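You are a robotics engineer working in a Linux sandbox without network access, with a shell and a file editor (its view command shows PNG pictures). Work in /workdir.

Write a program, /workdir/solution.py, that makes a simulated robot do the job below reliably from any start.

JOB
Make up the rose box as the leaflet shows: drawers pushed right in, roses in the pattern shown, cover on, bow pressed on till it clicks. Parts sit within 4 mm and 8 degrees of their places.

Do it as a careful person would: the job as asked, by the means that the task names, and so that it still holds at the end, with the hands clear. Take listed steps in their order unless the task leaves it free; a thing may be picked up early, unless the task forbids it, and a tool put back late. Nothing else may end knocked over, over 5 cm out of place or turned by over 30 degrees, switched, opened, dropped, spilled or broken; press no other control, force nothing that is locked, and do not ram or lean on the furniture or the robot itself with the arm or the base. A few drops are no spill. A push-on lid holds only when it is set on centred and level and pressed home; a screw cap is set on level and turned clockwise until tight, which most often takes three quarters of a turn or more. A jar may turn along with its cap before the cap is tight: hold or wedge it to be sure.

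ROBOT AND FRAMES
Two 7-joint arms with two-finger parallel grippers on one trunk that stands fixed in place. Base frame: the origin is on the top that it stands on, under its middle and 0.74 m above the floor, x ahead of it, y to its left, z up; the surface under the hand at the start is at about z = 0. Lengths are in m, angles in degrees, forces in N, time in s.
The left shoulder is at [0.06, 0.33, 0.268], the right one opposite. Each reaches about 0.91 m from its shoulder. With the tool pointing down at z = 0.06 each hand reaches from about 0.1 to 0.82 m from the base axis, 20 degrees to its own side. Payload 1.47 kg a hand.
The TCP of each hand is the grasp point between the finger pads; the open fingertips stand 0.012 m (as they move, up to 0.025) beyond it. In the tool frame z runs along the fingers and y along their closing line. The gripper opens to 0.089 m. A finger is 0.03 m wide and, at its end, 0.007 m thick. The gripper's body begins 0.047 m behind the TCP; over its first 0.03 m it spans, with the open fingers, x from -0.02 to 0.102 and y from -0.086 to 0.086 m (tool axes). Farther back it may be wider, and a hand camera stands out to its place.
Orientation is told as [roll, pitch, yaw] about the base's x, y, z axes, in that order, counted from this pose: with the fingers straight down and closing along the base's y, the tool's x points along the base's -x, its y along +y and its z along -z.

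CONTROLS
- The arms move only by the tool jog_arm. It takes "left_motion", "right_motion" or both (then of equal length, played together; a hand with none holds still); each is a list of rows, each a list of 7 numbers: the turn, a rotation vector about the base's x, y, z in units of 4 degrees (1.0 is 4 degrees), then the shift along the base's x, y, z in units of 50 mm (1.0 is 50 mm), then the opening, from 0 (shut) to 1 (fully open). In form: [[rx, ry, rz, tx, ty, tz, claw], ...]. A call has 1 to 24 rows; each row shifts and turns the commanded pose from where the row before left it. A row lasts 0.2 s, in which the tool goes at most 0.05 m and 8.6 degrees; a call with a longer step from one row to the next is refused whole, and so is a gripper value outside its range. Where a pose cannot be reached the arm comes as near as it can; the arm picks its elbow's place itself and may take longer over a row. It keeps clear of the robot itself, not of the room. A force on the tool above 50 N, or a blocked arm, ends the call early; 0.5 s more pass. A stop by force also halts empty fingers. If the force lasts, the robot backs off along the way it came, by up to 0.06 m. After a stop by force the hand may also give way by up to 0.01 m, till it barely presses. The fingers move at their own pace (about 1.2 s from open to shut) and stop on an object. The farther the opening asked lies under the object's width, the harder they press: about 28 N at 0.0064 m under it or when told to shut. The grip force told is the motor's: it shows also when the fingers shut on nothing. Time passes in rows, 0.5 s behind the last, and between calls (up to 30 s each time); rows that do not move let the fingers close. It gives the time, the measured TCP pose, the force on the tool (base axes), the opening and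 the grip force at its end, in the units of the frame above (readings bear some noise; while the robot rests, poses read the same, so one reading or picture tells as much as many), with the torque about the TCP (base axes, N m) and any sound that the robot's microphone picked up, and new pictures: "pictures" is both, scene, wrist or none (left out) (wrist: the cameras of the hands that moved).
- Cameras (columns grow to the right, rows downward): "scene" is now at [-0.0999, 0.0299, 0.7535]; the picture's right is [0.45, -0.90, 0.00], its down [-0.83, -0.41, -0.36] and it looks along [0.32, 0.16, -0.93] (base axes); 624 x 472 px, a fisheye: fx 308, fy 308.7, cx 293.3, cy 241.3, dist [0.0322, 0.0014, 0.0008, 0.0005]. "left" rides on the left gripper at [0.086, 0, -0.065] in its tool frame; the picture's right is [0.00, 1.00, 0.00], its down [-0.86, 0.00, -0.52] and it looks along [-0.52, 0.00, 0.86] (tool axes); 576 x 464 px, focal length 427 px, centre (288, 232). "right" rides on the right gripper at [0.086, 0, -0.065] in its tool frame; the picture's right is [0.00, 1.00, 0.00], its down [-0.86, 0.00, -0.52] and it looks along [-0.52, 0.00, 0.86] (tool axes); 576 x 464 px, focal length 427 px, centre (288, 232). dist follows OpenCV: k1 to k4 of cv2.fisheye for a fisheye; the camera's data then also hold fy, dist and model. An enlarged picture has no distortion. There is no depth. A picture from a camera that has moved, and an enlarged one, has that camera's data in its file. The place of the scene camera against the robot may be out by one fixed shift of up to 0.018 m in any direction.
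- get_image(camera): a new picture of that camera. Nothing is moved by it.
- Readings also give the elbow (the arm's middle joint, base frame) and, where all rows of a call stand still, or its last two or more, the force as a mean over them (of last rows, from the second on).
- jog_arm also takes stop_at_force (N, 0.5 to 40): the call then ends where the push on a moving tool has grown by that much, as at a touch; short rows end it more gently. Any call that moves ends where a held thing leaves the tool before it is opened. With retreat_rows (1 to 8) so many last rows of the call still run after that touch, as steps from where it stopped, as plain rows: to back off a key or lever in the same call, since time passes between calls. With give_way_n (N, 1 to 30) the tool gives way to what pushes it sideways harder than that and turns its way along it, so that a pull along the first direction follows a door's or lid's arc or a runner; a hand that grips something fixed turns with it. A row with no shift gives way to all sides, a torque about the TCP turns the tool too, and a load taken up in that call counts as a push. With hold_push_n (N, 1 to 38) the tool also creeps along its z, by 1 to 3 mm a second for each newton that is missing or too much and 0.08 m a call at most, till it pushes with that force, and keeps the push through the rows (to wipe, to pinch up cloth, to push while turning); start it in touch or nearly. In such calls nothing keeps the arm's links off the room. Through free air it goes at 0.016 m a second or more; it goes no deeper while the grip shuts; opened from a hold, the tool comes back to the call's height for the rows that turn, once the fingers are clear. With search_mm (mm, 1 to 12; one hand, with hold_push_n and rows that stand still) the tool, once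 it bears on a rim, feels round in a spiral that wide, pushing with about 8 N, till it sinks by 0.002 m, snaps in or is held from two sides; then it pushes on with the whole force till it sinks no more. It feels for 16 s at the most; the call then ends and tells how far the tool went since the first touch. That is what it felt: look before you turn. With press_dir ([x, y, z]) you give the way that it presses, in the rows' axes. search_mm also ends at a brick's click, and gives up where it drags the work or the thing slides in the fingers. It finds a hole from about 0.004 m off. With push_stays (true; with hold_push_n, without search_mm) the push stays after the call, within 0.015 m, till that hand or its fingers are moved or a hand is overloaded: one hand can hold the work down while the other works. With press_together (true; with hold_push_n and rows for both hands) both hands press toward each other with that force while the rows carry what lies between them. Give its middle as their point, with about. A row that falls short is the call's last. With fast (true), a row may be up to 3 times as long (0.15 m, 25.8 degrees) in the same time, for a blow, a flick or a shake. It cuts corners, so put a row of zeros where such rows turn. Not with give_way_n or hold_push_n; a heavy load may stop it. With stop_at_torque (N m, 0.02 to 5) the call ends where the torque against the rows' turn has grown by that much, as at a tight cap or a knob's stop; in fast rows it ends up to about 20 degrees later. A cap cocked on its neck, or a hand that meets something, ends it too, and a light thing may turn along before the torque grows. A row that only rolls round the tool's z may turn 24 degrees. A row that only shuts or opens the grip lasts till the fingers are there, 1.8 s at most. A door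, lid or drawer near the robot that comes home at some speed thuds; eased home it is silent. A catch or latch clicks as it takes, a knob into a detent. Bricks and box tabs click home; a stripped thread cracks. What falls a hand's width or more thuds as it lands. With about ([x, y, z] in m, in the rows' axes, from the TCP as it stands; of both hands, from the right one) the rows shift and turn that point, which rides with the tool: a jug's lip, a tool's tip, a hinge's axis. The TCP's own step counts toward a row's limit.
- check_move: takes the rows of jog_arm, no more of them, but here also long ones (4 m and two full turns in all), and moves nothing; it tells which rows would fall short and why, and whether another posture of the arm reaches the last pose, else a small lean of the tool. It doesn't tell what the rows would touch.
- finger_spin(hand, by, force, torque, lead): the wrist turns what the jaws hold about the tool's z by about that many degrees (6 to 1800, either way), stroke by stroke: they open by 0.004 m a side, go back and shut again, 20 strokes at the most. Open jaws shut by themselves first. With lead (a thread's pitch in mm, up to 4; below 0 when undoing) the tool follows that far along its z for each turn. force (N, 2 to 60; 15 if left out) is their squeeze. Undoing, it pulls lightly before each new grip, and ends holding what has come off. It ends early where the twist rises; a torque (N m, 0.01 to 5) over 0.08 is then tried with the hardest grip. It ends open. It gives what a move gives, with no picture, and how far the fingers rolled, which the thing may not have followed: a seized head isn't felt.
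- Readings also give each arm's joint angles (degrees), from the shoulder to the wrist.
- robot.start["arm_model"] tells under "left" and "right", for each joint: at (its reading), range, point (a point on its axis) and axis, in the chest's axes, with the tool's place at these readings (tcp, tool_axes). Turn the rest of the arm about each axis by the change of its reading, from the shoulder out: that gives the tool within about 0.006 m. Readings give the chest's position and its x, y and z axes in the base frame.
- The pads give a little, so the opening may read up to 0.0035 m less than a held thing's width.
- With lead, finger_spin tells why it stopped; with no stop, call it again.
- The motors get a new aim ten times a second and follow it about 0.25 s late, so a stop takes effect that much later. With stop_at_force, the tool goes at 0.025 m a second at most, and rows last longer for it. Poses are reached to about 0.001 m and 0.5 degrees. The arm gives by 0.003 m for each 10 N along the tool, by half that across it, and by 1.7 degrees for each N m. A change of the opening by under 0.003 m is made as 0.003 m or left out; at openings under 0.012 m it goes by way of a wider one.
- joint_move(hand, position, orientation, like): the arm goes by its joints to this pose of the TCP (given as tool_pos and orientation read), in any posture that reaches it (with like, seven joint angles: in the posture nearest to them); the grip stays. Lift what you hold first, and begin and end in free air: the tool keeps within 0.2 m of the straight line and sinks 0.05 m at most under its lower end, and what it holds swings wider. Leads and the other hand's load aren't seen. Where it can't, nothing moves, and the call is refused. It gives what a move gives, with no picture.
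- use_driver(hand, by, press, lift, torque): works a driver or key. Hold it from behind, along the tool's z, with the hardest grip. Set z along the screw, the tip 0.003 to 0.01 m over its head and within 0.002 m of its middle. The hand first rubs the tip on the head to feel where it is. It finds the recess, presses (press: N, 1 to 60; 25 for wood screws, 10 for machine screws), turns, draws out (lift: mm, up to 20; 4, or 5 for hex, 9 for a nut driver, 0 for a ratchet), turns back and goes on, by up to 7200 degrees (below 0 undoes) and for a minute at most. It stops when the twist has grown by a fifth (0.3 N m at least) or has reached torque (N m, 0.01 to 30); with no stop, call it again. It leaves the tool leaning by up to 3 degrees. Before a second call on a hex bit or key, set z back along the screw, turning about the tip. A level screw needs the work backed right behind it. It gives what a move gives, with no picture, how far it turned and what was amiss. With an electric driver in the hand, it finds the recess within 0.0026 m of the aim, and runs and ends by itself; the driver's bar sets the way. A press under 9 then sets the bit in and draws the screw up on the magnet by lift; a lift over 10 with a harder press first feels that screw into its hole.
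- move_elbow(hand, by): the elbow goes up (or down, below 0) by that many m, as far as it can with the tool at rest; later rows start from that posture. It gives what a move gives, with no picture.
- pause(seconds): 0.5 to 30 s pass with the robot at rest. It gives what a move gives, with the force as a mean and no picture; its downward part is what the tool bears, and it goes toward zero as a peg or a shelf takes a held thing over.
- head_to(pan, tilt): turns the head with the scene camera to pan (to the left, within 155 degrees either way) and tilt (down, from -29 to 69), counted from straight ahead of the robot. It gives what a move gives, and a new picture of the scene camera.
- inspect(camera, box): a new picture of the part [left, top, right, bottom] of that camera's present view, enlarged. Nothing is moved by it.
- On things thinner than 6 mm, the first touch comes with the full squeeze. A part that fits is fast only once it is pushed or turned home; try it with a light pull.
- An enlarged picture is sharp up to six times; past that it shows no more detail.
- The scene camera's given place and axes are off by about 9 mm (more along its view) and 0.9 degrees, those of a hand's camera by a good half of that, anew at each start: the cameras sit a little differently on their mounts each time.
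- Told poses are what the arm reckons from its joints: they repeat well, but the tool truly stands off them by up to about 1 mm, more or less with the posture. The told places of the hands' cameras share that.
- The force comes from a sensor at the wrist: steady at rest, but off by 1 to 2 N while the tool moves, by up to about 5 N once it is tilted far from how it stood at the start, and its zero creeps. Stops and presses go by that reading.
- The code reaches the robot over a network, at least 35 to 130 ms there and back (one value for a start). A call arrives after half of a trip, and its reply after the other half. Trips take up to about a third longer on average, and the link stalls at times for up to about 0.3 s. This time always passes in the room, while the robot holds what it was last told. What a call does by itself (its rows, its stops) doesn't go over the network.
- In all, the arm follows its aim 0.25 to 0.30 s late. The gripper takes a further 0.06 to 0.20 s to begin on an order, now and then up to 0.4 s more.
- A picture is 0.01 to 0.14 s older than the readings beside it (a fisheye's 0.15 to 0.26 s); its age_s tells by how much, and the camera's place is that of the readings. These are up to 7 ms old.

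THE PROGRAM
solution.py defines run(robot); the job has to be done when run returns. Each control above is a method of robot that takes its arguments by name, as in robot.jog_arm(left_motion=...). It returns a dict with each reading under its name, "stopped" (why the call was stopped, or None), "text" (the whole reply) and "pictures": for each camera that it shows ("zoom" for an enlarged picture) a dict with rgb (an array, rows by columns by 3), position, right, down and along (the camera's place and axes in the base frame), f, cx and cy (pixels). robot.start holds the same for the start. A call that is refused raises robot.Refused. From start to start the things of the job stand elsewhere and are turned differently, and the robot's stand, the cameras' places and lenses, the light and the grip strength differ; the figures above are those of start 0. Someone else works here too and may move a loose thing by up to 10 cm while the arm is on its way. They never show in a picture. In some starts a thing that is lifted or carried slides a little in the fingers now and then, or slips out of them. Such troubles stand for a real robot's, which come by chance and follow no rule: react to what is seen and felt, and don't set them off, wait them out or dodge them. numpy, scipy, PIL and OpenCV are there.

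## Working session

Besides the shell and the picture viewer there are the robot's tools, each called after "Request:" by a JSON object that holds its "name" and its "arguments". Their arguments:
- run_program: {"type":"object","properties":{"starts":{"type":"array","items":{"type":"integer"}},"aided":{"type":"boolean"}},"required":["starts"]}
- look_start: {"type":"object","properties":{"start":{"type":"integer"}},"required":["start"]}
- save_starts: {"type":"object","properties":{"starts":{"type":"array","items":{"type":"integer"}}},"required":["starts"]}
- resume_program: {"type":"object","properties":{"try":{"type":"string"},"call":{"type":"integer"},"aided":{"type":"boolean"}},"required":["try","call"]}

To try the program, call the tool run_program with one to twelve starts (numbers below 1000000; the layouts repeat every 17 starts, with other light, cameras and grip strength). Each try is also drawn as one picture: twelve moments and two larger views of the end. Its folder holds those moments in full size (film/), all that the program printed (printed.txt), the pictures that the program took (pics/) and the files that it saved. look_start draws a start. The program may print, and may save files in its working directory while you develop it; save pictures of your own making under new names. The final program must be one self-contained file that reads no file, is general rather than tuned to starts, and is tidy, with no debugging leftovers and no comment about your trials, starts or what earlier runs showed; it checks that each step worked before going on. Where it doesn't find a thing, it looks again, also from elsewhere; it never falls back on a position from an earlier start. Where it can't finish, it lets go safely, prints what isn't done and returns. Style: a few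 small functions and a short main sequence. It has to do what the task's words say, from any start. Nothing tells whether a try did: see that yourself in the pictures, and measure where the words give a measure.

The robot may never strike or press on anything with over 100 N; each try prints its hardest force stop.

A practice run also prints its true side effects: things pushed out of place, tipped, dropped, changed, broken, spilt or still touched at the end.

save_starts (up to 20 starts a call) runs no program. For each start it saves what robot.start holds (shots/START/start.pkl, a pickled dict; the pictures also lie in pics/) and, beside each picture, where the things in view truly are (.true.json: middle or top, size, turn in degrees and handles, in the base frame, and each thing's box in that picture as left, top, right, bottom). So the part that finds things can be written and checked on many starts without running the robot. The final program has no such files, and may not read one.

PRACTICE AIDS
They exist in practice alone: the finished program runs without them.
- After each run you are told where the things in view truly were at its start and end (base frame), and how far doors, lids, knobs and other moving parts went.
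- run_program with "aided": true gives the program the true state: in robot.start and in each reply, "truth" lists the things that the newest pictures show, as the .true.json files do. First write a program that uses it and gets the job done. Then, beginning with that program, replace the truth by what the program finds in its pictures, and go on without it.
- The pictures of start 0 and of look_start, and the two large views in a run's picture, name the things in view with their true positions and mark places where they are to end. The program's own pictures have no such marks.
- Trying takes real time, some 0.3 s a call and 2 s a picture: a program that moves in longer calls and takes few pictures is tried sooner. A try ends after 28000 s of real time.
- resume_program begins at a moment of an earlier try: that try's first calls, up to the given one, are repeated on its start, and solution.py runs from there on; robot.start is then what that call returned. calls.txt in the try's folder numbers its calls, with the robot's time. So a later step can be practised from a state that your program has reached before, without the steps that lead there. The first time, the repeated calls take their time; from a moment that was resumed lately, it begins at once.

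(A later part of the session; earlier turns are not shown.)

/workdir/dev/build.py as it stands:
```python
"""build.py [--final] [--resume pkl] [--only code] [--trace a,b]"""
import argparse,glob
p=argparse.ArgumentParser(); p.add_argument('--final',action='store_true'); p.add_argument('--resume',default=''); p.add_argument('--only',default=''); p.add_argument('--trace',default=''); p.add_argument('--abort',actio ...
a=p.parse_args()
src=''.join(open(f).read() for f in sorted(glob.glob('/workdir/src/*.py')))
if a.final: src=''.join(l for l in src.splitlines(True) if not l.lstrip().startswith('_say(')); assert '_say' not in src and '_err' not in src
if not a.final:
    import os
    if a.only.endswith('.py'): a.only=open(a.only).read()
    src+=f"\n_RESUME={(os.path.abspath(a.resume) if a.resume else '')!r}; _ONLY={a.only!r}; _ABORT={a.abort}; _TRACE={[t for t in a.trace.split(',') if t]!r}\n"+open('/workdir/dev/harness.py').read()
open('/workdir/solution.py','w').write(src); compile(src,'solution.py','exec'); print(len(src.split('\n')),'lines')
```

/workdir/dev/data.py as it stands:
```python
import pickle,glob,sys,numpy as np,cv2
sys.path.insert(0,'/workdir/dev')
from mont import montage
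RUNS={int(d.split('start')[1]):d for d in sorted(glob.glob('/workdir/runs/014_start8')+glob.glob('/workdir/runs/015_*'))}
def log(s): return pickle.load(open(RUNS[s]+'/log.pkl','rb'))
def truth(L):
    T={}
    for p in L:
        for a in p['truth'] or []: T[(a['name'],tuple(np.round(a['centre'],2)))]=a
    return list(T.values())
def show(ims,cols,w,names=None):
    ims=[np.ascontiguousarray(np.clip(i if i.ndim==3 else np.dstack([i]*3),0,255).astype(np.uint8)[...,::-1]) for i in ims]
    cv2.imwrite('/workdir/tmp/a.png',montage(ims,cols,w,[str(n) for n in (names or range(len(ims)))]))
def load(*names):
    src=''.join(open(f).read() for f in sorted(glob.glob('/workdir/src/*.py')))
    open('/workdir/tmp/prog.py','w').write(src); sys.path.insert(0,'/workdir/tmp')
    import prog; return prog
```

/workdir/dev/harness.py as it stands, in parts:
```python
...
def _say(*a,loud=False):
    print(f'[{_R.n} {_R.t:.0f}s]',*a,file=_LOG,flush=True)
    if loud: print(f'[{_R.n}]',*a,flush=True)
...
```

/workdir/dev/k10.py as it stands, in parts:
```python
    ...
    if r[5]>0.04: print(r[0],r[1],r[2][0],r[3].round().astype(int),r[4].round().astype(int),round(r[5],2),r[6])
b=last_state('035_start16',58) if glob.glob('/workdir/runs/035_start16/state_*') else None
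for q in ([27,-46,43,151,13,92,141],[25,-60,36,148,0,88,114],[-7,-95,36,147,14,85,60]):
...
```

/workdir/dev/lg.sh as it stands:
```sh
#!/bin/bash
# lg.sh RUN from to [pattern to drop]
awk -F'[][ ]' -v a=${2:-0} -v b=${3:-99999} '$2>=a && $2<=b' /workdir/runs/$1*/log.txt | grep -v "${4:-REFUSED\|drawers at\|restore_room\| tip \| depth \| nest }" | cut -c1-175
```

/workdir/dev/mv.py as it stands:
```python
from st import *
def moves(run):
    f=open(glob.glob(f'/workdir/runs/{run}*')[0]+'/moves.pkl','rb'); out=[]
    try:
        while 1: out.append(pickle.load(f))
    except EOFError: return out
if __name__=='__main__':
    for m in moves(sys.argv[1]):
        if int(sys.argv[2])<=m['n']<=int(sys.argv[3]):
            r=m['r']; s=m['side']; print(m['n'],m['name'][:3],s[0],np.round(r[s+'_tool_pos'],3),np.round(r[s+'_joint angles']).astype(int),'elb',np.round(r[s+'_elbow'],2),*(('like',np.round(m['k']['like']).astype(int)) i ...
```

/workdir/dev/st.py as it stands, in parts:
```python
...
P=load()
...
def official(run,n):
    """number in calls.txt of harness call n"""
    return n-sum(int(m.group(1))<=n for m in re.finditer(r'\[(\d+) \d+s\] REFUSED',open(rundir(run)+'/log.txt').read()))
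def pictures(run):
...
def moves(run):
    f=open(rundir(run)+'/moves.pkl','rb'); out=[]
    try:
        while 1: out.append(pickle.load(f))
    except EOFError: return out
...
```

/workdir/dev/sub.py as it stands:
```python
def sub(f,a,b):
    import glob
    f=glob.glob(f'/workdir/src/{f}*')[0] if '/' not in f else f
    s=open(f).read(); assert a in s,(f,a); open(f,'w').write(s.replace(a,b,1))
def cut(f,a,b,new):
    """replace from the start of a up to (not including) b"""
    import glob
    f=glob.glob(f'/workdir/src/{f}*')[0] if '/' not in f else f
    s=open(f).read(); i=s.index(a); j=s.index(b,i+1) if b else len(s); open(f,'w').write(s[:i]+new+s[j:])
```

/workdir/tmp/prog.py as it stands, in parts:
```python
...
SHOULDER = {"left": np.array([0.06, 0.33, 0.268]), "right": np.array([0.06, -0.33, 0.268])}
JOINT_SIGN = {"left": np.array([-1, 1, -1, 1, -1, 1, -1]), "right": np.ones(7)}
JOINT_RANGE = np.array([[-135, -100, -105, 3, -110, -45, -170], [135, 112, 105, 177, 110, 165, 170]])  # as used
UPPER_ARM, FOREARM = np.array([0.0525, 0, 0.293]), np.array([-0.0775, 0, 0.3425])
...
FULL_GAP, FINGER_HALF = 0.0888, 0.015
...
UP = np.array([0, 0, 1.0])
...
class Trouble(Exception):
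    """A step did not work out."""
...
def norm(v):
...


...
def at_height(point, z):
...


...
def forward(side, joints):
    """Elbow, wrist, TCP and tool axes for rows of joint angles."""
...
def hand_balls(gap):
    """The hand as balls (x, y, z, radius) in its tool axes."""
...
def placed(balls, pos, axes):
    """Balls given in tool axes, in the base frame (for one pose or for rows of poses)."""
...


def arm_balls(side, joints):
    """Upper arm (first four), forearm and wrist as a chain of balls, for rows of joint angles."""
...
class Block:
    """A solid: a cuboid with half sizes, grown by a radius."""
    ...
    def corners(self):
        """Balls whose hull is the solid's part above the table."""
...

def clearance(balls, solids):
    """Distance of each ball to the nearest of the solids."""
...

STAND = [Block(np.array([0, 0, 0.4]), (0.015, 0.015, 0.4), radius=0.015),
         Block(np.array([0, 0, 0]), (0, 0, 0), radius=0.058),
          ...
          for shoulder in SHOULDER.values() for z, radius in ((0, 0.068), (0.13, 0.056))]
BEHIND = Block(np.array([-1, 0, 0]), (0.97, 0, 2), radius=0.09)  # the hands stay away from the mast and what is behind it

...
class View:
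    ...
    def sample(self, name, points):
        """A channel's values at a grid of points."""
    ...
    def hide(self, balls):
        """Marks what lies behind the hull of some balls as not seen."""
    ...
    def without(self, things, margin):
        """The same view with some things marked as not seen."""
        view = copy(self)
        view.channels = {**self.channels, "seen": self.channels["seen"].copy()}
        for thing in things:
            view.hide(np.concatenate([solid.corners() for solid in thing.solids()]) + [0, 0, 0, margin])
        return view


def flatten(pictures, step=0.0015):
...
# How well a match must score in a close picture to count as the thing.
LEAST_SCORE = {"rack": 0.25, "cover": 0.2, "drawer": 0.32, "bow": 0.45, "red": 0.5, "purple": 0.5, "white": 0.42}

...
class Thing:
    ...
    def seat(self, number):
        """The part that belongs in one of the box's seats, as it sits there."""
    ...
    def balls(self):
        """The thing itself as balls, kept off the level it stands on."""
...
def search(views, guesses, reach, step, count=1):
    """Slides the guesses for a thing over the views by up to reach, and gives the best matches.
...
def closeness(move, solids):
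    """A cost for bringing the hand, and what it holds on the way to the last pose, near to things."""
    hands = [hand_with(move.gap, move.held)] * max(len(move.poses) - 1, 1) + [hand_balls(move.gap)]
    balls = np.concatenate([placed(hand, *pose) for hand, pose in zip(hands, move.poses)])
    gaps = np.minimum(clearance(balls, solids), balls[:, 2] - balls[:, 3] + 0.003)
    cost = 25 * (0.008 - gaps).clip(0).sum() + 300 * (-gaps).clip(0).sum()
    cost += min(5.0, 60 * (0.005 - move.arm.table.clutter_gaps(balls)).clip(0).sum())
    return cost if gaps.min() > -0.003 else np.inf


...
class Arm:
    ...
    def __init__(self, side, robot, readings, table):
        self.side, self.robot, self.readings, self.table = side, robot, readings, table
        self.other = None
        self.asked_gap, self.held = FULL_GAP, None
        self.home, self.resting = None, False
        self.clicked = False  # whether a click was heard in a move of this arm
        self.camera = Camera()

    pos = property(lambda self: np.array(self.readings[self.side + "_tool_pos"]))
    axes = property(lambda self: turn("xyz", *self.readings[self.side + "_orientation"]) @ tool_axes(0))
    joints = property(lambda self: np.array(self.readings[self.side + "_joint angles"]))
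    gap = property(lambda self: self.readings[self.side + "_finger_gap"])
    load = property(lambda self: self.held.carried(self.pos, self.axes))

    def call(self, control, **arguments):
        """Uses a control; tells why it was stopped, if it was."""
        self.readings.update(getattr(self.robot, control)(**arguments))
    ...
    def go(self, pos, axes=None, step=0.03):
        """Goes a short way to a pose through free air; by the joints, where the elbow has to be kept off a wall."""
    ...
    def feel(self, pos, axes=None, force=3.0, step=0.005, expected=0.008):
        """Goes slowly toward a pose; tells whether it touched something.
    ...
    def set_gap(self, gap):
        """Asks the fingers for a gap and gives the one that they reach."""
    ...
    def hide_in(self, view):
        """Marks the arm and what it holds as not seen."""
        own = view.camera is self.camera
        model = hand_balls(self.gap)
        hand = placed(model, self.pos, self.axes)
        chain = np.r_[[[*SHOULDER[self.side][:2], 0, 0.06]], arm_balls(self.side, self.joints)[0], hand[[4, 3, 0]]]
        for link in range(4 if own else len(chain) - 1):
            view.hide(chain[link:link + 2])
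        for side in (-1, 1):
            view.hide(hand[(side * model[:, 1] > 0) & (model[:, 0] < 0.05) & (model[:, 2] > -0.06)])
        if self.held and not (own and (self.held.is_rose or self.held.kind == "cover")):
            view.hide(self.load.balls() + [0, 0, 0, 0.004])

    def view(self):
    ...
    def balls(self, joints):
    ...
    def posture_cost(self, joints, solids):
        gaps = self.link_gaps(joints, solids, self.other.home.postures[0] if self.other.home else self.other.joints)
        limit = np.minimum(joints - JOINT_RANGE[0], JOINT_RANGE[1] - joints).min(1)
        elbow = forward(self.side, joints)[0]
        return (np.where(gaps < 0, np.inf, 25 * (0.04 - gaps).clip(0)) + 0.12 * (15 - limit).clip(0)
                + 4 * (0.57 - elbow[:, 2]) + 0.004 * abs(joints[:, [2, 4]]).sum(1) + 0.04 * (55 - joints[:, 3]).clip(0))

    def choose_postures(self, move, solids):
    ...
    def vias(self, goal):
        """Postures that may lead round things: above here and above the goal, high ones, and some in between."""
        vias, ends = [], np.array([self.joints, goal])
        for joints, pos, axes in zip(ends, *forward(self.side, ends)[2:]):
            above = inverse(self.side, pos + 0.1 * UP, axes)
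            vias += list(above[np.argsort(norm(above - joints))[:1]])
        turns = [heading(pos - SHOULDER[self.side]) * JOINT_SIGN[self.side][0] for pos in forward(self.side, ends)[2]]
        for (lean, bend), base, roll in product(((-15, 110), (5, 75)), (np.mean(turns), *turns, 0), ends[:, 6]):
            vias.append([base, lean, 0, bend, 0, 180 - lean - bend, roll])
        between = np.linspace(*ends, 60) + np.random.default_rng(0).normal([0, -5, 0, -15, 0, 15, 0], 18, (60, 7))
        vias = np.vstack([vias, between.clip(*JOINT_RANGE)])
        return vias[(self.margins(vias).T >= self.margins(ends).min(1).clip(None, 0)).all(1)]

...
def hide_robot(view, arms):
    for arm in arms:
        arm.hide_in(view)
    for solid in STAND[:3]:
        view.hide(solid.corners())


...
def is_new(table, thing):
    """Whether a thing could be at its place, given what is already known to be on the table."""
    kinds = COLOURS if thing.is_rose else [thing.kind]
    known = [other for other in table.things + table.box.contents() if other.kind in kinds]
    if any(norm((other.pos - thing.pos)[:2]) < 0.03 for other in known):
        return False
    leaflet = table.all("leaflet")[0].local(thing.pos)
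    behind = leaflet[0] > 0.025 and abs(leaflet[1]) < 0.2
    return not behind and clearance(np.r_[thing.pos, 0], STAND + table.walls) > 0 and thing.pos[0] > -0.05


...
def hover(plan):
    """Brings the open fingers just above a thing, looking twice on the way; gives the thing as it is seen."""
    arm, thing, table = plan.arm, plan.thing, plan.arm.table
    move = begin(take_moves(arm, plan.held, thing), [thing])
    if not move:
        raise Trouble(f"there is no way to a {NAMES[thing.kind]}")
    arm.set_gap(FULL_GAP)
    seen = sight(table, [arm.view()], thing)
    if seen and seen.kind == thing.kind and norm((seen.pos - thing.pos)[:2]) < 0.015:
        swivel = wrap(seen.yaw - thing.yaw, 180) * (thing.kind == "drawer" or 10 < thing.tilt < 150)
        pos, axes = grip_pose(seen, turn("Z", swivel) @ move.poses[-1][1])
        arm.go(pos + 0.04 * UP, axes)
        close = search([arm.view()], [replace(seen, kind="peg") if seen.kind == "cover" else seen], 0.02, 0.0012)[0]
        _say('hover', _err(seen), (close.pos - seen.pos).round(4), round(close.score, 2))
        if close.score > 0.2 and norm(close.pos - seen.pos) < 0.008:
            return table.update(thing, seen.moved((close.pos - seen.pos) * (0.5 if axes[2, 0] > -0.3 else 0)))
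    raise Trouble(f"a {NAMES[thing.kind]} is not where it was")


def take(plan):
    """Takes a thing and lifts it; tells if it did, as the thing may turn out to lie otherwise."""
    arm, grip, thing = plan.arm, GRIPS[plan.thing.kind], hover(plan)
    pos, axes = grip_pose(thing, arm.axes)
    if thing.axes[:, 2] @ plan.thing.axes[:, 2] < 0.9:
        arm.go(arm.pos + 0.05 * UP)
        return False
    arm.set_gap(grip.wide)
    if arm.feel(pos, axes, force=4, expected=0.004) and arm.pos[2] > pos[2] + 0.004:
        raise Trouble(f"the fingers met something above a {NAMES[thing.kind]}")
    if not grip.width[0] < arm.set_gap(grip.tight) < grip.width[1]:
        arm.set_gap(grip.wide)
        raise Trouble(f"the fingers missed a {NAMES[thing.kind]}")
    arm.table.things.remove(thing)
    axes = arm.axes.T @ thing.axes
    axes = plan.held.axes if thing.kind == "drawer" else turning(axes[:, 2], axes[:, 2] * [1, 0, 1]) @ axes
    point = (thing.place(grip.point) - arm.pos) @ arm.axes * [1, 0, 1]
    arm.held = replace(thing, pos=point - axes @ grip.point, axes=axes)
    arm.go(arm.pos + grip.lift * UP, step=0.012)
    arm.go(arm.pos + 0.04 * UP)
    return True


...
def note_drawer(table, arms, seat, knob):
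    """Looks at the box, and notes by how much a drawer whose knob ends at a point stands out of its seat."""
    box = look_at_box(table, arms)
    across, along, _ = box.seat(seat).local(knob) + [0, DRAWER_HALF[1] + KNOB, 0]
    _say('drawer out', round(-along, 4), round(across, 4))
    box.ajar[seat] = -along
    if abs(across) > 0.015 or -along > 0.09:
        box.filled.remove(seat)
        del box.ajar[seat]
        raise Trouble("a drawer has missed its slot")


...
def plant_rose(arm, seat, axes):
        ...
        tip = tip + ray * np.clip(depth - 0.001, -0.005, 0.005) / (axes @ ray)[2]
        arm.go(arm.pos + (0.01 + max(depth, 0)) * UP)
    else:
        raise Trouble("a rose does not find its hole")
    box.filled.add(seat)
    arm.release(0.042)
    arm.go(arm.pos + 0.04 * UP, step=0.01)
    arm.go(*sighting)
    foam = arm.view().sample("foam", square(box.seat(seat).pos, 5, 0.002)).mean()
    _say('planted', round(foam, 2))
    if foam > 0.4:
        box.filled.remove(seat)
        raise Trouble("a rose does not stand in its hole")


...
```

View /workdir/tmp/a.png

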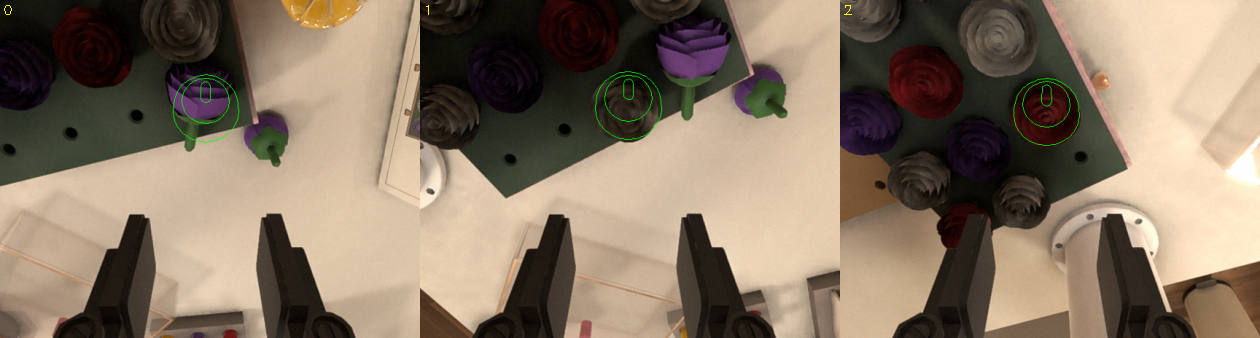

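```bash
cd /workdir/dev; python3 - <<'EOF'
from st import *
for d in sorted(glob.glob('/workdir/runs/0[123]*')):
    if not glob.glob(d+'/moves.pkl') or not glob.glob(d+'/log.txt'): continue
    run=d.split('/')[-1]; ms=None
    for m in re.finditer(r'\[(\d+) \d+s\] TROUBLE (.*(?:lost hold|slipped|left the).*?)\|(.*)',open(d+'/log.txt').read()):
        ms=ms or {x['n']:x for x in moves(run)}; j=ms.get(int(m.group(1)))
        if j: print(run,j['n'],j['name'],m.group(2)[4:],np.round(j['r'][j['side']+'_tool_pos'],2),re.sub(r':\d+','',m.group(3))[8:])
EOF
```

```text
026_start2 422 jog_arm right hand has lost hold of the cover  [ 0.33 -0.31  0.19] jog < go < take
028_start9 121 jog_arm right hand has lost hold of the drawer  [ 0.58 -0.32  0.12] jog < go < take
029_start9 312 jog_arm left hand has lost hold of the red  [0.29 0.34 0.12] jog < go < take
029_start9 603 joint_move left hand has lost hold of the white  [ 0.4  -0.05  0.17] swing < <genexpr> < travel
034_start16 837 joint_move right hand has lost hold of the bow  [ 0.3  -0.02  0.18] swing < <genexpr> < travel
035_start14 146 jog_arm right hand has lost hold of the drawer  [ 0.51 -0.25  0.12] jog < go < take
035_start7 533 jog_arm left hand has lost hold of the cover  [0.29 0.36 0.17] jog < feel < nest_cover
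```

```bash
cd /workdir/dev; cat > ed.py <<'EOF'
from sub import *
# the columns hide nothing that stands in front of them
sub('20','''        chain = np.r_[[[*SHOULDER[self.side][:2], 0, 0.06]], arm_balls(self.side, self.joints)[0], hand[[4, 3, 0]]]
        for link in range(4 if own else len(chain) - 1):''','''        chain = np.r_[arm_balls(self.side, self.joints)[0], hand[[4, 3, 0]]]
        for link in range(3 if own else len(chain) - 1):''')
sub('15','''        """The same view with some things marked as not seen."""''','''        """The same view with some things and the arms' columns marked as not seen."""''')
sub('15','''+ [0, 0, 0, margin])
        return view''','''+ [0, 0, 0, margin])
        for column in COLUMNS:
            view.hide(column.corners())
        return view''')
cut('10','STAND = [Block','BEHIND =','''MAST = [Block(np.array([0, 0, 0.4]), (0.015, 0.015, 0.4), radius=0.015),
        Block(np.array([0, 0, 0]), (0, 0, 0), radius=0.058),
        Block(np.array([0.035, 0, 0.07]), (0.05, 0.03, 0.03))]
COLUMNS = [Block(at_height(shoulder, z), (0, 0, z), radius=radius)
           for shoulder in SHOULDER.values() for z, radius in ((0, 0.068), (0.13, 0.056))]
STAND = MAST + COLUMNS
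''')
sub('20','for solid in STAND[:3]:','for solid in MAST:')
sub('20','''    gaps = np.minimum(clearance(balls, solids), balls[:, 2] - balls[:, 3] + 0.003)''',
'''    gaps = np.min([clearance(balls, solids), clearance(balls, COLUMNS) - 0.014, balls[:, 2] - balls[:, 3] + 0.003], 0)''')
sub('00','[[-135, -100, -105','[[-135, -75, -105')
sub('20','''+ 0.04 * (55 - joints[:, 3]).clip(0))''','''+ 0.04 * (55 - joints[:, 3]).clip(0)
                + 0.04 * (-45 - joints[:, 1]).clip(0))''')
sub('20','''        vias = np.vstack([vias, between.clip(*JOINT_RANGE)])
''','''        vias = np.vstack([vias, between[between[:, 1] > min(-45, *ends[:, 1])].clip(*JOINT_RANGE)])
''')
sub('40','''        arm.go(pos + 0.04 * UP, axes)
        close =''','''        if clearance(placed(hand_balls(FULL_GAP), pos + 0.04 * UP, axes), STAND).min() < 0.03:
            arm.set_gap(move.gap)
        arm.go(pos + 0.04 * UP, axes)
        close =''')
sub('40','''    if arm.feel(pos, axes, force=4, expected=0.004) and arm.pos[2] > pos[2] + 0.004:
''','''    if arm.feel(pos, axes, force=4, expected=0.004) and 0.004 < arm.pos[2] - pos[2] < 0.008:  # a finger grazes it
        arm.feel(pos, axes, force=8)
    if arm.pos[2] > pos[2] + 0.004:
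''')
sub('16','"rack": 0.25','"rack": 0.32')
sub('30','''    return not behind and clearance(''','''    stray = thing.kind == "rack" and norm(thing.pos - table.box.pos) > 0.55
    return not (behind or stray) and clearance(''')
cut('50','''    foam = arm.view().sample("foam"''','''        box.filled.remove(seat)
        raise Trouble("a rose does not stand''','''    rose = search([arm.view()], [box.seat(seat)], 0.02, 0.0015)[0]
    _say('planted', round(1000 * norm(rose.pos - box.seat(seat).pos), 1), round(rose.score, 2))
    if rose.score < 0.3 or norm(rose.pos - box.seat(seat).pos) > 0.007:
''')
EOF
python3 ed.py; cd ..; python3 dev/build.py --abort; cd dev; timeout 500 python3 why.py 035_start14:605 0.074,0.232; cat k9.py | head -60
```

```text
2246 lines
red [0.074 0.232 0.046] 0 0
l -45 take 5.2 {'stand': 36, 'clutter': 7, 'links0': 1, 'links0W': 2, 'ok': 2} seat 1.9
l -60 take 6.0 {'stand': 36, 'table': 5, 'links0W': 4, 'links0': 1, 'drift': 1, 'ok': 1} seat None
l 45 take 9.2 {'clutter': 4, 'stand': 15, 'links0': 1, 'dear': 1, 'drift': 2, 'links1W': 1} seat 1.6
l 60 take 7.6 {'clutter': 2, 'stand': 11, 'wall': 4, 'links0': 2, 'drift': 3, 'links1': 1, 'ok': 1} seat None
"""dry run of make_room + fetch decisions"""
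from k1 import *
import time,faulthandler,os
faulthandler.dump_traceback_later(int(os.environ.get("T",250)),exit=True)
def rest(b):
    for a in b.arms:
        a.choose_home(); j=a.home.postures[0]; pos,ax=[p[0] for p in P.forward(a.side,j)[2:]]
        a.readings.update({a.side+'_joint angles':j,a.side+'_tool_pos':pos,a.side+'_orientation':P.Rotation.from_matrix(ax@P.tool_axes(0)).as_euler('xyz',degrees=True)})
def f(t): return f'{t.kind}({t.pos[0]:.2f},{t.pos[1]:.2f} t{t.tilt:.0f} y{t.yaw:.0f})'
P._err=f; P._fmt=lambda l:[f(t) for t in l]
def say(*a):
    if a[0]=='plan' and a[4]<3.5: return
    print('  ',*a)
P._say=say
def take(plan):
    plan.arm.table.things.remove(plan.thing); plan.arm.held=plan.held; return True
def put_down(arm,goal):
    if not P.best_move(P.put_moves(arm,arm.held,goal)): return False
    arm.held=None; arm.table.things.append(goal if goal.tilt<95 else P.replace(goal,axes=goal.axes@P.turn('Y',-15))); return True
def drag_box(table,arms,goal): table.box_place=table.box.pos if table.box_place is None else table.box_place; print('   drag',(goal-table.box.pos).round(3)); table.update(table.box,table.box.moved(goal-table.box.pos))
def fit(arm,seats):
    for s in P.seats_for(arm.held,seats):
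        if P.best_move(P.seat_moves(arm,arm.held,s)): arm.table.box.filled.add(s); arm.held=None; return True
    return False
real_begin=P.begin
def begin(moves,ignore=()):
    m=P.best_move(moves,ignore); t=ignore[0]; print('   nudge by',m.arm.side,round(m.cost,1)); d=m.poses[2][0]-m.poses[1][0]
    m.arm.table.update(t,t.moved(d-0.012*P.unit(d)))
P.take,P.put_down,P.drag_box,P.fit,P.begin=take,put_down,drag_box,fit,begin
P.look_at_box=lambda *a:None; P.survey=lambda b:None
def dry(b):
    for k in range(5):
        try: P.assemble(b); print('   DONE'); return
        except P.Trouble as t: print('   TROUBLE',t)
if __name__=='__main__':
    for run,b,v in scenes():
        if any(a in run for a in sys.argv[1:]):
            t0=time.time(); print(run); P.locate_leaflet(b.table,v); b.table.find_walls(v); b.table.known[:]=b.table.clutter[:]=False; b.table.map_clutter([v]); rest(b); dry(b); print('  ',round(time.time()-t0),'s')
```

Request:
{"name": "run_program", "arguments": {"starts": [14,16,7,0,9,3], "aided": true}}

```text
start 14: the program ran to its end; ended at 720 s after 468 calls; force stops 0; side effects: none; picture: runs/036_start14/film.png
truly, at the start (base frame, m): rose box middle [0.248, -0.077, 0.037], turned -98.0 degrees; soap drawer middle [0.414, -0.141, 0.015], turned 11.0 degrees; soap drawer middle [0.516, -0.28, 0.015], turned -176.0 degrees; soap rose middle [0.495, 0.214, 0.038], turned -90.0 degrees; soap rose middle [0.495, 0.156, 0.038], turned -90.0 degrees; soap rose middle [0.495, 0.098, 0.038], turned -90.0 degrees; soap rose middle [0.392, 0.296, 0.031], turned 30.0 degrees; soap rose middle [0.437, 0.156, 0.038], turned -90.0 degrees; soap rose middle [0.437, 0.098, 0.038], turned -90.0 degrees; soap rose middle [0.313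, 0.33, 0.031], turned -42.0 degrees; soap rose middle [0.379, 0.156, 0.038], turned -90.0 degrees; soap rose middle [0.379, 0.098, 0.038], turned -90.0 degrees; soap rose middle [0.072, 0.231, 0.031], turned 94.0 degrees; soap rose middle [0.321, 0.156, 0.038], turned -90.0 degrees; soap rose middle [0.189, 0.145, 0.031], turned 116.0 degrees; clear cover middle [0.323, -0.317, 0.037], turned 1.0 degrees
truly, at the end (base frame, m): rose box middle [0.293, -0.028, 0.037], turned -68.0 degrees; soap drawer middle [0.276, -0.088, 0.019], turned -68.0 degrees; soap drawer middle [0.24, 0.005, 0.019], turned -68.0 degrees; soap rose middle [0.238, -0.023, 0.078], turned -62.0 degrees; soap rose middle [0.257, -0.069, 0.078], turned -77.0 degrees; soap rose middle [0.275, -0.116, 0.078], turned -93.0 degrees; soap rose middle [0.313, 0.06, 0.078], turned 37.0 degrees; soap rose middle [0.321, -0.098, 0.078], turned -67.0 degrees; soap rose middle [0.22, 0.023, 0.078], turned -83.0 degrees; soap rose middle [0.368, -0.079, 0.078], turned -34.0 degrees; soap rose middle [0.265, 0.042, 0.078], turned -67.0 degrees; soap rose middle [0.284, -0.004, 0.078], turned -57.0 degrees; soap rose middle [0.302, -0.05, 0.078], turned 146.0 degrees; soap rose middle [0.331, 0.014, 0.078], turned -108.0 degrees; soap rose middle [0.349, -0.032, 0.078], turned 127.0 degrees; clear cover middle [0.294, -0.027, 0.103], turned -68.0 degrees
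Looking again: a white rose is not where it was.
The rose box is made up.
[468] END real 716s cpu 37s

start 16: the program ran to its end; ended at 590 s after 356 calls; force stops 0; side effects: rb rose0 is still touched; picture: runs/036_start16/film.png
truly, at the start (base frame, m): rose box middle [0.328, -0.081, 0.037], turned -88.0 degrees; soap drawer middle [0.478, -0.109, 0.015], turned -176.0 degrees; soap drawer middle [0.517, -0.306, 0.015], turned 160.0 degrees; soap rose middle [0.515, 0.19, 0.031], turned 135.0 degrees; soap rose middle [0.428, 0.151, 0.038], turned -89.0 degrees; soap rose middle [0.429, 0.093, 0.038], turned -89.0 degrees; soap rose middle [0.526, 0.293, 0.031], turned -172.0 degrees; soap rose middle [0.37, 0.149, 0.038], turned -89.0 degrees; soap rose middle [0.371, 0.091, 0.038], turned -89.0 degrees; soap rose middle [0.395, 0.314, 0.031], turned 29.0 degrees; soap rose middle [0.312, 0.148, 0.038], turned -89.0 degrees; soap rose middle [0.313, 0.09, 0.038], turned -89.0 degrees; soap rose middle [0.135, 0.189, 0.031], turned 131.0 degrees; soap rose middle [0.254, 0.147, 0.038], turned -89.0 degrees; soap rose middle [0.214, 0.069, 0.031], turned -4.0 degrees; clear cover middle [0.311, -0.314, 0.037], turned 0.0 degrees
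truly, at the end (base frame, m): rose box middle [0.34, -0.08, 0.037], turned -88.0 degrees; soap drawer middle [0.305, -0.131, 0.019], turned -88.0 degrees; soap drawer middle [0.301, -0.032, 0.019], turned -88.0 degrees; soap rose middle [0.451, 0.105, 0.131], turned -85.0 degrees; soap rose middle [0.292, -0.107, 0.078], turned -101.0 degrees; soap rose middle [0.294, -0.158, 0.078], turned -72.0 degrees; soap rose middle [0.341, -0.106, 0.078], turned -137.0 degrees; soap rose middle [0.337, -0.006, 0.078], turned -87.0 degrees; soap rose middle [0.287, -0.008, 0.078], turned -71.0 degrees; soap rose middle [0.393, -0.153, 0.078], turned 32.0 degrees; soap rose middle [0.389, -0.053, 0.078], turned -102.0 degrees; soap rose middle [0.339, -0.055, 0.078], turned -87.0 degrees; soap rose middle [0.387, -0.004, 0.078], turned 134.0 degrees; soap rose middle [0.343, -0.155, 0.078], turned -117.0 degrees; soap rose middle [0.391, -0.104, 0.078], turned -1.0 degrees; clear cover middle [0.311, -0.314, 0.037], turned 0.0 degrees
[356]    text: the left forearm leant on something, up to 43 N
[356] END real 567s cpu 98s

start 7: the program ran to its end; ended at 734 s after 479 calls; force stops 0; side effects: none; picture: runs/036_start7/film.png
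truly, at the start (base frame, m): rose box middle [0.296, 0.344, 0.037], turned 11.0 degrees; soap drawer middle [0.486, 0.244, 0.015], turned 170.0 degrees; soap drawer middle [0.426, 0.084, 0.015], turned -174.0 degrees; soap rose middle [0.422, 0.611, 0.038], turned -90.0 degrees; soap rose middle [0.422, 0.553, 0.038], turned -90.0 degrees; soap rose middle [0.422, 0.495, 0.038], turned -90.0 degrees; soap rose middle [0.364, 0.553, 0.038], turned -90.0 degrees; soap rose middle [0.364, 0.495, 0.038], turned -90.0 degrees; soap rose middle [0.306, 0.611, 0.038], turned -90.0 degrees; soap rose middle [0.306, 0.553, 0.038], turned -90.0 degrees; soap rose middle [0.306, 0.495, 0.038], turned -90.0 degrees; soap rose middle [0.272, 0.693, 0.031], turned 118.0 degrees; clear cover middle [0.225, 0.108, 0.037], turned -9.0 degrees; dotted bow middle [0.475, 0.384, 0.015], turned -105.0 degrees; rose tester bottle middle [0.361, -0.046, 0.037], turned -90.0 degrees; lilac tester bottle middle [0.315, -0.046, 0.037], turned -90.0 degrees
truly, at the end (base frame, m): rose box middle [0.299, 0.338, 0.037], turned 10.0 degrees; soap drawer middle [0.354, 0.31, 0.019], turned 10.0 degrees; soap drawer middle [0.256, 0.293, 0.019], turned 10.0 degrees; soap rose middle [0.283, 0.284, 0.078], turned -170.0 degrees; soap rose middle [0.332, 0.294, 0.078], turned -73.0 degrees; soap rose middle [0.234, 0.276, 0.078], turned 145.0 degrees; soap rose middle [0.217, 0.375, 0.078], turned -25.0 degrees; soap rose middle [0.226, 0.325, 0.078], turned -125.0 degrees; soap rose middle [0.382, 0.302, 0.078], turned -65.0 degrees; soap rose middle [0.324, 0.342, 0.078], turned -125.0 degrees; soap rose middle [0.373, 0.352, 0.078], turned -95.0 degrees; soap rose middle [0.275, 0.334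, 0.078], turned -130.0 degrees; soap rose middle [0.365, 0.4, 0.078], turned 59.0 degrees; soap rose middle [0.265, 0.383, 0.078], turned -65.0 degrees; soap rose middle [0.315, 0.392, 0.078], turned 26.0 degrees; clear cover middle [0.3, 0.338, 0.103], turned -170.0 degrees
Looking again: the left hand has lost hold of the drawer.
The rose box is made up.
[479] END real 705s cpu 55s

start 0: the program ran to its end; ended at 768 s after 468 calls; force stops 0; side effects: none; picture: runs/036_start0/film.png
truly, at the start (base frame, m): rose box middle [0.251, -0.096, 0.037], turned 9.0 degrees; soap drawer middle [0.429, -0.133, 0.015], turned -175.0 degrees; soap drawer middle [0.508, -0.317, 0.015], turned -174.0 degrees; soap rose middle [0.392, 0.299, 0.031], turned 35.0 degrees; soap rose middle [0.34, 0.134, 0.038], turned -95.0 degrees; soap rose middle [0.335, 0.076, 0.038], turned -95.0 degrees; soap rose middle [0.288, 0.197, 0.038], turned -95.0 degrees; soap rose middle [0.283, 0.14, 0.038], turned -95.0 degrees; soap rose middle [0.277, 0.082, 0.038], turned -95.0 degrees; soap rose middle [0.225, 0.145, 0.038], turned -95.0 degrees; soap rose middle [0.219, 0.087, 0.038], turned -95.0 degrees; soap rose middle [0.306, 0.283, 0.031], turned -19.0 degrees; soap rose middle [0.167, 0.15, 0.038], turned -95.0 degrees; soap rose middle [0.162, 0.093, 0.038], turned -95.0 degrees; clear cover middle [0.302, -0.296, 0.037], turned -1.0 degrees; dotted bow middle [0.438, 0.062, 0.015], turned 39.0 degrees
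truly, at the end (base frame, m): rose box middle [0.25, -0.099, 0.037], turned 10.0 degrees; soap rose middle [0.274, -0.094, 0.078], turned 70.0 degrees; soap rose middle [0.176, -0.113, 0.078], turned -101.0 degrees; soap rose middle [0.185, -0.162, 0.078], turned -85.0 degrees; soap rose middle [0.234, -0.152, 0.078], turned -98.0 degrees; soap rose middle [0.216, -0.054, 0.078], turned -99.0 degrees; soap rose middle [0.265, -0.045, 0.078], turned -115.0 degrees; soap rose middle [0.315, -0.036, 0.078], turned -35.0 degrees; soap rose middle [0.323, -0.086, 0.078], turned -82.0 degrees; soap rose middle [0.225, -0.103, 0.078], turned -118.0 degrees; soap rose middle [0.167, -0.063, 0.078], turned -24.0 degrees; soap rose middle [0.283, -0.143, 0.078], turned -97.0 degrees; soap rose middle [0.332, -0.135, 0.078], turned -68.0 degrees; clear cover middle [0.249, -0.099, 0.103], turned -170.0 degrees; dotted bow middle [0.249, -0.099, 0.135], turned 52.0 degrees; tester bar middle [0.3, -0.715, 0.017], turned -90.0 degrees
The rose box is made up.
[468] END real 717s cpu 46s

start 9: the program ran to its end; ended at 721 s after 456 calls; force stops 0; side effects: none; picture: runs/036_start9/film.png
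truly, at the start (base frame, m): rose box middle [0.286, -0.088, 0.037], turned 84.0 degrees; soap drawer middle [0.458, -0.119, 0.015], turned -171.0 degrees; soap drawer middle [0.551, -0.321, 0.015], turned 100.0 degrees; soap rose middle [0.486, 0.287, 0.031], turned 158.0 degrees; soap rose middle [0.517, 0.165, 0.031], turned -137.0 degrees; soap rose middle [0.422, 0.095, 0.038], turned -90.0 degrees; soap rose middle [0.378, 0.279, 0.031], turned 10.0 degrees; soap rose middle [0.364, 0.153, 0.038], turned -90.0 degrees; soap rose middle [0.364, 0.095, 0.038], turned -90.0 degrees; soap rose middle [0.283, 0.334, 0.031], turned -121.0 degrees; soap rose middle [0.306, 0.153, 0.038], turned -90.0 degrees; soap rose middle [0.306, 0.095, 0.038], turned -90.0 degrees; soap rose middle [0.116, 0.207, 0.031], turned 33.0 degrees; soap rose middle [0.248, 0.153, 0.038], turned -90.0 degrees; soap rose middle [0.248, 0.095, 0.038], turned -90.0 degrees; clear cover middle [0.335, -0.303, 0.037], turned 0.0 degrees
truly, at the end (base frame, m): rose box middle [0.274, -0.09, 0.037], turned 85.0 degrees; soap rose middle [0.322, -0.119, 0.078], turned 153.0 degrees; soap rose middle [0.325, -0.07, 0.078], turned 70.0 degrees; soap rose middle [0.33, -0.02, 0.078], turned -50.0 degrees; soap rose middle [0.218, -0.161, 0.078], turned 4.0 degrees; soap rose middle [0.281, -0.016, 0.078], turned -95.0 degrees; soap rose middle [0.317, -0.169, 0.078], turned -140.0 degrees; soap rose middle [0.276, -0.065, 0.078], turned -121.0 degrees; soap rose middle [0.268, -0.164, 0.078], turned -125.0 degrees; soap rose middle [0.272, -0.115, 0.078], turned -95.0 degrees; soap rose middle [0.23, -0.011, 0.078], turned 29.0 degrees; soap rose middle [0.222, -0.111, 0.078], turned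 -110.0 degrees; soap rose middle [0.226, -0.061, 0.078], turned -110.0 degrees; clear cover middle [0.275, -0.09, 0.103], turned 85.0 degrees; dotted bow middle [0.275, -0.09, 0.135], turned -87.0 degrees; tester bar middle [0.3, -0.715, 0.017], turned -90.0 degrees
Looking again: the left elbow would come too near to a wall.
The rose box is made up.
[456] END real 772s cpu 103s

start 3: the program ran to its end; ended at 611 s after 390 calls; force stops 0; side effects: none; picture: runs/036_start3/film.png
truly, at the start (base frame, m): rose box middle [0.303, -0.075, 0.037], turned -92.0 degrees; soap drawer middle [0.474, -0.119, 0.015], turned -167.0 degrees; soap drawer middle [0.52, -0.313, 0.015], turned 142.0 degrees; soap rose middle [0.507, 0.294, 0.031], turned -5.0 degrees; soap rose middle [0.422, 0.153, 0.038], turned -90.0 degrees; soap rose middle [0.422, 0.095, 0.038], turned -90.0 degrees; soap rose middle [0.421, 0.27, 0.031], turned 2.0 degrees; soap rose middle [0.364, 0.153, 0.038], turned -90.0 degrees; soap rose middle [0.364, 0.095, 0.038], turned -90.0 degrees; soap rose middle [0.306, 0.211, 0.038], turned -90.0 degrees; soap rose middle [0.306, 0.153, 0.038], turned -90.0 degrees; soap rose middle [0.306, 0.095, 0.038], turned -90.0 degrees; soap rose middle [0.333, 0.283, 0.031], turned 3.0 degrees; soap rose middle [0.135, 0.096, 0.031], turned 43.0 degrees; soap rose middle [0.248, 0.095, 0.038], turned -90.0 degrees; clear cover middle [0.338, -0.306, 0.037], turned -1.0 degrees
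truly, at the end (base frame, m): rose box middle [0.31, -0.074, 0.037], turned -90.0 degrees; soap drawer middle [0.273, -0.024, 0.019], turned -89.0 degrees; soap drawer middle [0.274, -0.124, 0.019], turned -90.0 degrees; soap rose middle [0.31, -0.099, 0.078], turned 59.0 degrees; soap rose middle [0.26, -0.1, 0.078], turned -89.0 degrees; soap rose middle [0.261, -0.15, 0.078], turned -62.0 degrees; soap rose middle [0.361, -0.149, 0.078], turned 3.0 degrees; soap rose middle [0.311, -0.149, 0.078], turned -90.0 degrees; soap rose middle [0.311, -0.05, 0.078], turned -87.0 degrees; soap rose middle [0.26, -0.05, 0.078], turned -135.0 degrees; soap rose middle [0.31, 0.001, 0.078], turned -88.0 degrees; soap rose middle [0.36, -0.099, 0.078], turned -74.0 degrees; soap rose middle [0.36, 0.001, 0.078], turned 17.0 degrees; soap rose middle [0.36, -0.049, 0.078], turned 43.0 degrees; soap rose middle [0.26, 0.0, 0.078], turned -89.0 degrees; clear cover middle [0.311, -0.074, 0.103], turned -90.0 degrees
The rose box is made up.
[390] END real 553s cpu 27s
```

```bash
cd /workdir; dev/lg.sh 036_start16 330 360; cd dev; python3 mv.py 036_start16 344 357; cd ..; dev/lg.sh 036_start14 0 215 | grep -v "hover\|== fetch" | head -24; cut -c1-70 runs/036_start14/surveys.txt; grep -h "plan red\|set aside" runs/036_start14/log.txt | cut -c1-120;  grep -B6 -A3 TROUBLE runs/036_start9/log.txt | cut -c1-150
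```

```text
[334 548s] hover red(0.523,0.199,0.019 y-128 t135 s0.76)<0.8,0.8 t135> [0.0004 0.0003 0.    ] 0.68
[344 571s] == fetch [9] real 552 cpu 97
[344 571s] plan red(0.510,0.310,0.020 y90 t100 s0.00)<1.0,-3.4 t100> left 9 4.1 140
[350 578s] hover red(0.514,0.321,0.019 y-84 t80 s0.85)<0.5,-0.6 t80> [-0.0003  0.0001  0.    ] 0.78
[356 590s]    text: the left forearm leant on something, up to 43 N
[356 590s]    text: stopped (left hand): the arm was blocked (forearm on something outside); the commanded pose is now the measured one
[356 590s] END real 567s cpu 98s
344 jog l [0.509 0.314 0.132] [ 34   5 -36 129  17  48  76] elb [0.13 0.32 0.56] [-1.  -0.1  0.3] 0.0496 
345 joi l [0.451 0.08  0.118] [ 55  21  -9 112 -29  70  83] elb [0.15 0.21 0.52] like [ 56  21 -10 112 -29  70  83] 
346 joi l [0.493 0.229 0.088] [ 52  29 -17 117 -47  74 144] elb [0.19 0.19 0.5 ] like [ 53  29 -17 117 -47  74 144] 
347 jog l [0.493 0.228 0.088] [ 53  29 -17 117 -47  74 144] elb [0.18 0.19 0.5 ] [ 2.1 -2.7  0.1] 0.0887 
349 jog l [0.512 0.304 0.068] [ 46  32 -21 118 -48  68 144] elb [0.21 0.2  0.49] [ 2.2 -2.6  0.5] 0.0887 
351 jog l [0.512 0.304 0.068] [ 46  32 -21 118 -48  68 144] elb [0.21 0.2  0.49] [ 2.1 -2.7  0.3] 0.0496 
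352 jog l [0.512 0.304 0.03 ] [ 45  38 -20 117 -48  65 146] elb [0.23 0.19 0.47] [ 2.  -2.8  0.5] 0.0496 
353 jog l [0.512 0.304 0.03 ] [ 45  38 -20 117 -48  65 146] elb [0.23 0.19 0.47] [ 2.2 -2.8  0.8] 0.0315 
354 jog l [0.512 0.305 0.085] [ 47  30 -21 118 -48  70 142] elb [0.2  0.21 0.5 ] [ 2.  -2.7  0.1] 0.0315 
355 jog l [0.512 0.305 0.124] [ 47  24 -22 119 -49  74 139] elb [0.19 0.22 0.52] [ 2.  -2.7  0.3] 0.0315 
356 joi l [0.431 0.106 0.16 ] [ 68 -16 -38 151 -50  22  57] elb [0.07 0.38 0.56] like [108  -7 -49 125  -6  59 -58] STOP
[53 90s] surveyed walls [0.71, 0.48, 2.0] missing {} real 73s
[53 90s] == make_room real 73 cpu 11
[53 90s] room 3.9 [0.06 0.03 0.  ] [drawer(0.412,-0.137,0.000 y12 s0.56)<-0.5,-2.2 0.8>] right 4
[53 90s] set aside drawer(0.412,-0.137,0.000 y12 s0.56)<-0.5,-2.2 0.8> right [ 0.47 -0.15  0.  ] 2.0 180
[85 154s]    text: stopped in row 2 (right hand): the held thing left the tool; the commanded pose is now the measured one
[95 167s]    text: stopped in row 2 (right hand): the held thing left the tool; the commanded pose is now the measured one
[96 168s] plan drawer(0.470,-0.150,0.000 y135 s0.00)<-0.4,-0.4 0.0> right 12 2.3 180
[111 195s] plan drawer(0.470,-0.150,0.000 y135 s0.00)<-0.4,-0.4 0.0> left 13 2.0 180
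[125 223s] check_box 0.0017 0.78
[135 242s] drawer out 0.0411 -0.0014
[145 261s] drawer out 0.0008 -0.0031
[145 261s] plan drawer(0.516,-0.290,0.000 y-175 s0.64)<-0.5,-3.5 1.4> right 12 5.1 168
[160 282s] check_box 0.0013 0.27
[170 302s] drawer out 0.0403 -0.0005
[180 320s] drawer out -0.0013 -0.0014
[180 320s] plan purple(0.189,0.144,0.046 y0 s0.86)<0.3,-0.7 t0> right 2 1.3 180
[197 344s] planted 0.8 0.95
[197 344s] plan red(0.394,0.295,0.046 y0 s0.91)<1.6,-0.7 t0> left 0 1.0 180
[215 371s] planted 1.3 0.96
[215 371s] plan red(0.314,0.328,0.046 y0 s0.79)<1.4,-1.7 t0> left 3 2.0 180
box(0.247,-0.080,0.000 y-97 s0.94)<-0.5,-3.1 0.7> rack(0.410,0.156,0.0
box(0.294,-0.029,0.000 y-69 s0.82)<-0.2,-0.3 -0.4> rack(0.445,0.168,0.
[53 90s] set aside drawer(0.412,-0.137,0.000 y12 s0.56)<-0.5,-2.2 0.8> right [ 0.47 -0.15  0.  ] 2.0 180
[197 344s] plan red(0.394,0.295,0.046 y0 s0.91)<1.6,-0.7 t0> left 0 1.0 180
[215 371s] plan red(0.314,0.328,0.046 y0 s0.79)<1.4,-1.7 t0> left 3 2.0 180
[276 455s] plan red(0.074,0.232,0.046 y0 s0.83)<1.8,0.9 t0> left 6 6.1 135
[402 624s] plan red(0.526,0.230,0.053 y0 s0.81)<1.3,-0.0 t0> left 9 1.0 180
[66 112s] surveyed walls [0.72, 0.48, 2.0] missing {} real 89s
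[66 112s] == make_room real 89 cpu 13
[66 112s] room 1.3 [0. 0. 0.] [bow(0.469,0.006,0.000 y0 s0.74)] right 1
[66 112s] set aside bow(0.469,0.006,0.000 y0 s0.74) left [0.39 0.39 0.  ] 1.7 180
[70 117s] hover bow(0.471,0.004,0.000 y0 s0.89) [-0.0002  0.      0.    ] 0.89
[76 127s] TROUBLE the left elbow would come too near to a wall | jog:856 < feel:889 < put_down:1519 < set_aside:1569
[105 166s] surveyed walls [0.72, 0.48, 2.0] missing {} real 158s
[105 166s] == make_room real 158 cpu 22
[105 166s] room -0.4 [0. 0. 0.] [] right 1
```

```bash
cd /workdir; ls runs/036_start16/film | tail -3; python3 - <<'EOF'
import cv2,glob
im=cv2.imread('/workdir/runs/036_start16/film.png'); print(im.shape)
cv2.imwrite('/workdir/tmp/a.png',im[600:1000,0:640])
EOF
```

```text
09_381s.png
10_472s.png
11_590s.png
(1000, 1280, 3)
```

View /workdir/tmp/a.png

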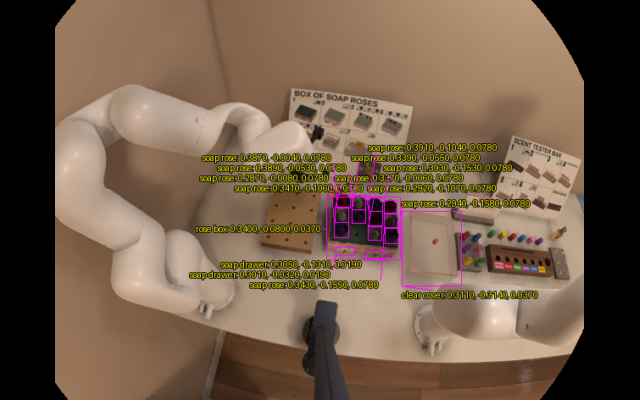

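```bash
cd /workdir/dev; cat > k16.py <<'EOF'
from st import *
import os
if not os.path.exists('/workdir/tmp/jm.pkl') or len(sys.argv)>1:
    rows=[]
    for d in sorted(glob.glob('/workdir/runs/02[4-9]*')+glob.glob('/workdir/runs/0[3-9]*')):
        if not glob.glob(d+'/moves.pkl'): continue
        run=d.split('/')[-1]; last={}; prev=None
        for m in moves(run):
            s=m['side']; q=np.array(m['r'][s+'_joint angles'])
            if m['name']=='joint_move' and 'like' in m['k'] and s in last and prev:
                rows.append(dict(run=run,n=m['n'],s=s,a=last[s],b=q,like=np.array(m['k']['like']),dt=m['r']['time']-prev['r']['time'],gap=m['n']-prev['n'],stop=bool(m['r']['stopped']),pn=prev['name']))
            for s in('left','right'): last[s]=np.array(m['r'][s+'_joint angles'])
            prev=m
    pickle.dump(rows,open('/workdir/tmp/jm.pkl','wb'))
rows=pickle.load(open('/workdir/tmp/jm.pkl','rb'))
def feats(r,b):
    J=np.linspace(r['a'],b,33); _,w,pos,ax=P.forward(r['s'],J); line=np.linspace(pos[0],pos[-1],33)
    return dict(dq=abs(b-r['a']).max(),near=P.norm(pos[:,None]-line).min(1).max(),same=P.norm(pos-line).max(),sink=pos[[0,-1],2].min()-pos[:,2].min(),length=P.norm(np.diff(pos,axis=0)).sum())
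R=[r for r in rows if r['gap']==1 and not r['stop']]
F=[feats(r,r['b']) for r in R]; dt=np.array([r['dt'] for r in R])
import matplotlib; matplotlib.use('Agg'); import matplotlib.pyplot as plt
fig,ax=plt.subplots(1,2,figsize=(11,4.5))
ax[0].scatter([f['dq'] for f in F],dt,s=3,c=[f['same'] for f in F]); ax[0].set_ylim(0,12)
ax[1].scatter([f['length'] for f in F],dt,s=3); ax[1].set_ylim(0,12); plt.tight_layout(); plt.savefig('/workdir/tmp/a.png',dpi=90)
for r in rows:
    if r['run']=='036_start16' and r['n']==356 or r['run']=='035_start16' and r['n']==59: print(r['dt'],{k:round(v,3) for k,v in feats(r,r['like']).items()}, P.forward(r['s'],r['like'])[2])
EOF
python3 k16.py
```

```text
Traceback (most recent call last):
  File "/workdir/dev/k16.py", line 21, in <module>
    import matplotlib; matplotlib.use('Agg'); import matplotlib.pyplot as plt
    ^^^^^^^^^^^^^^^^^
ModuleNotFoundError: No module named 'matplotlib'
```

```bash
cd /workdir/dev; python3 - <<'EOF'
s=open('k16.py').read(); i=s.index('import matplotlib'); j=s.index("for r in rows:\n    if r['run']")
s=s[:i]+'''dq=np.array([f['dq'] for f in F]); im=np.full((500,900,3),255,np.uint8)
for x,y,f in zip(dq,dt,F): cv2.circle(im,(int(x*3),int(499-y*40)),2,(0,0,255) if f['near']>0.12 else (0,0,0),-1)
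cv2.imwrite('/workdir/tmp/a.png',im)
'''+s[j:]
open('k16.py','w').write(s)
EOF
python3 k16.py
```

```text
1.9000000000000057 {'dq': np.float64(80.821), 'near': np.float64(0.03), 'same': np.float64(0.03), 'sink': np.float64(0.0), 'length': np.float64(0.224)} [[0.22639789 0.20941173 0.37946428]]
3.0 {'dq': np.float64(197.3), 'near': np.float64(0.038), 'same': np.float64(0.038), 'sink': np.float64(0.0), 'length': np.float64(0.423)} [[ 0.2995736  -0.03975184  0.20872187]]
```

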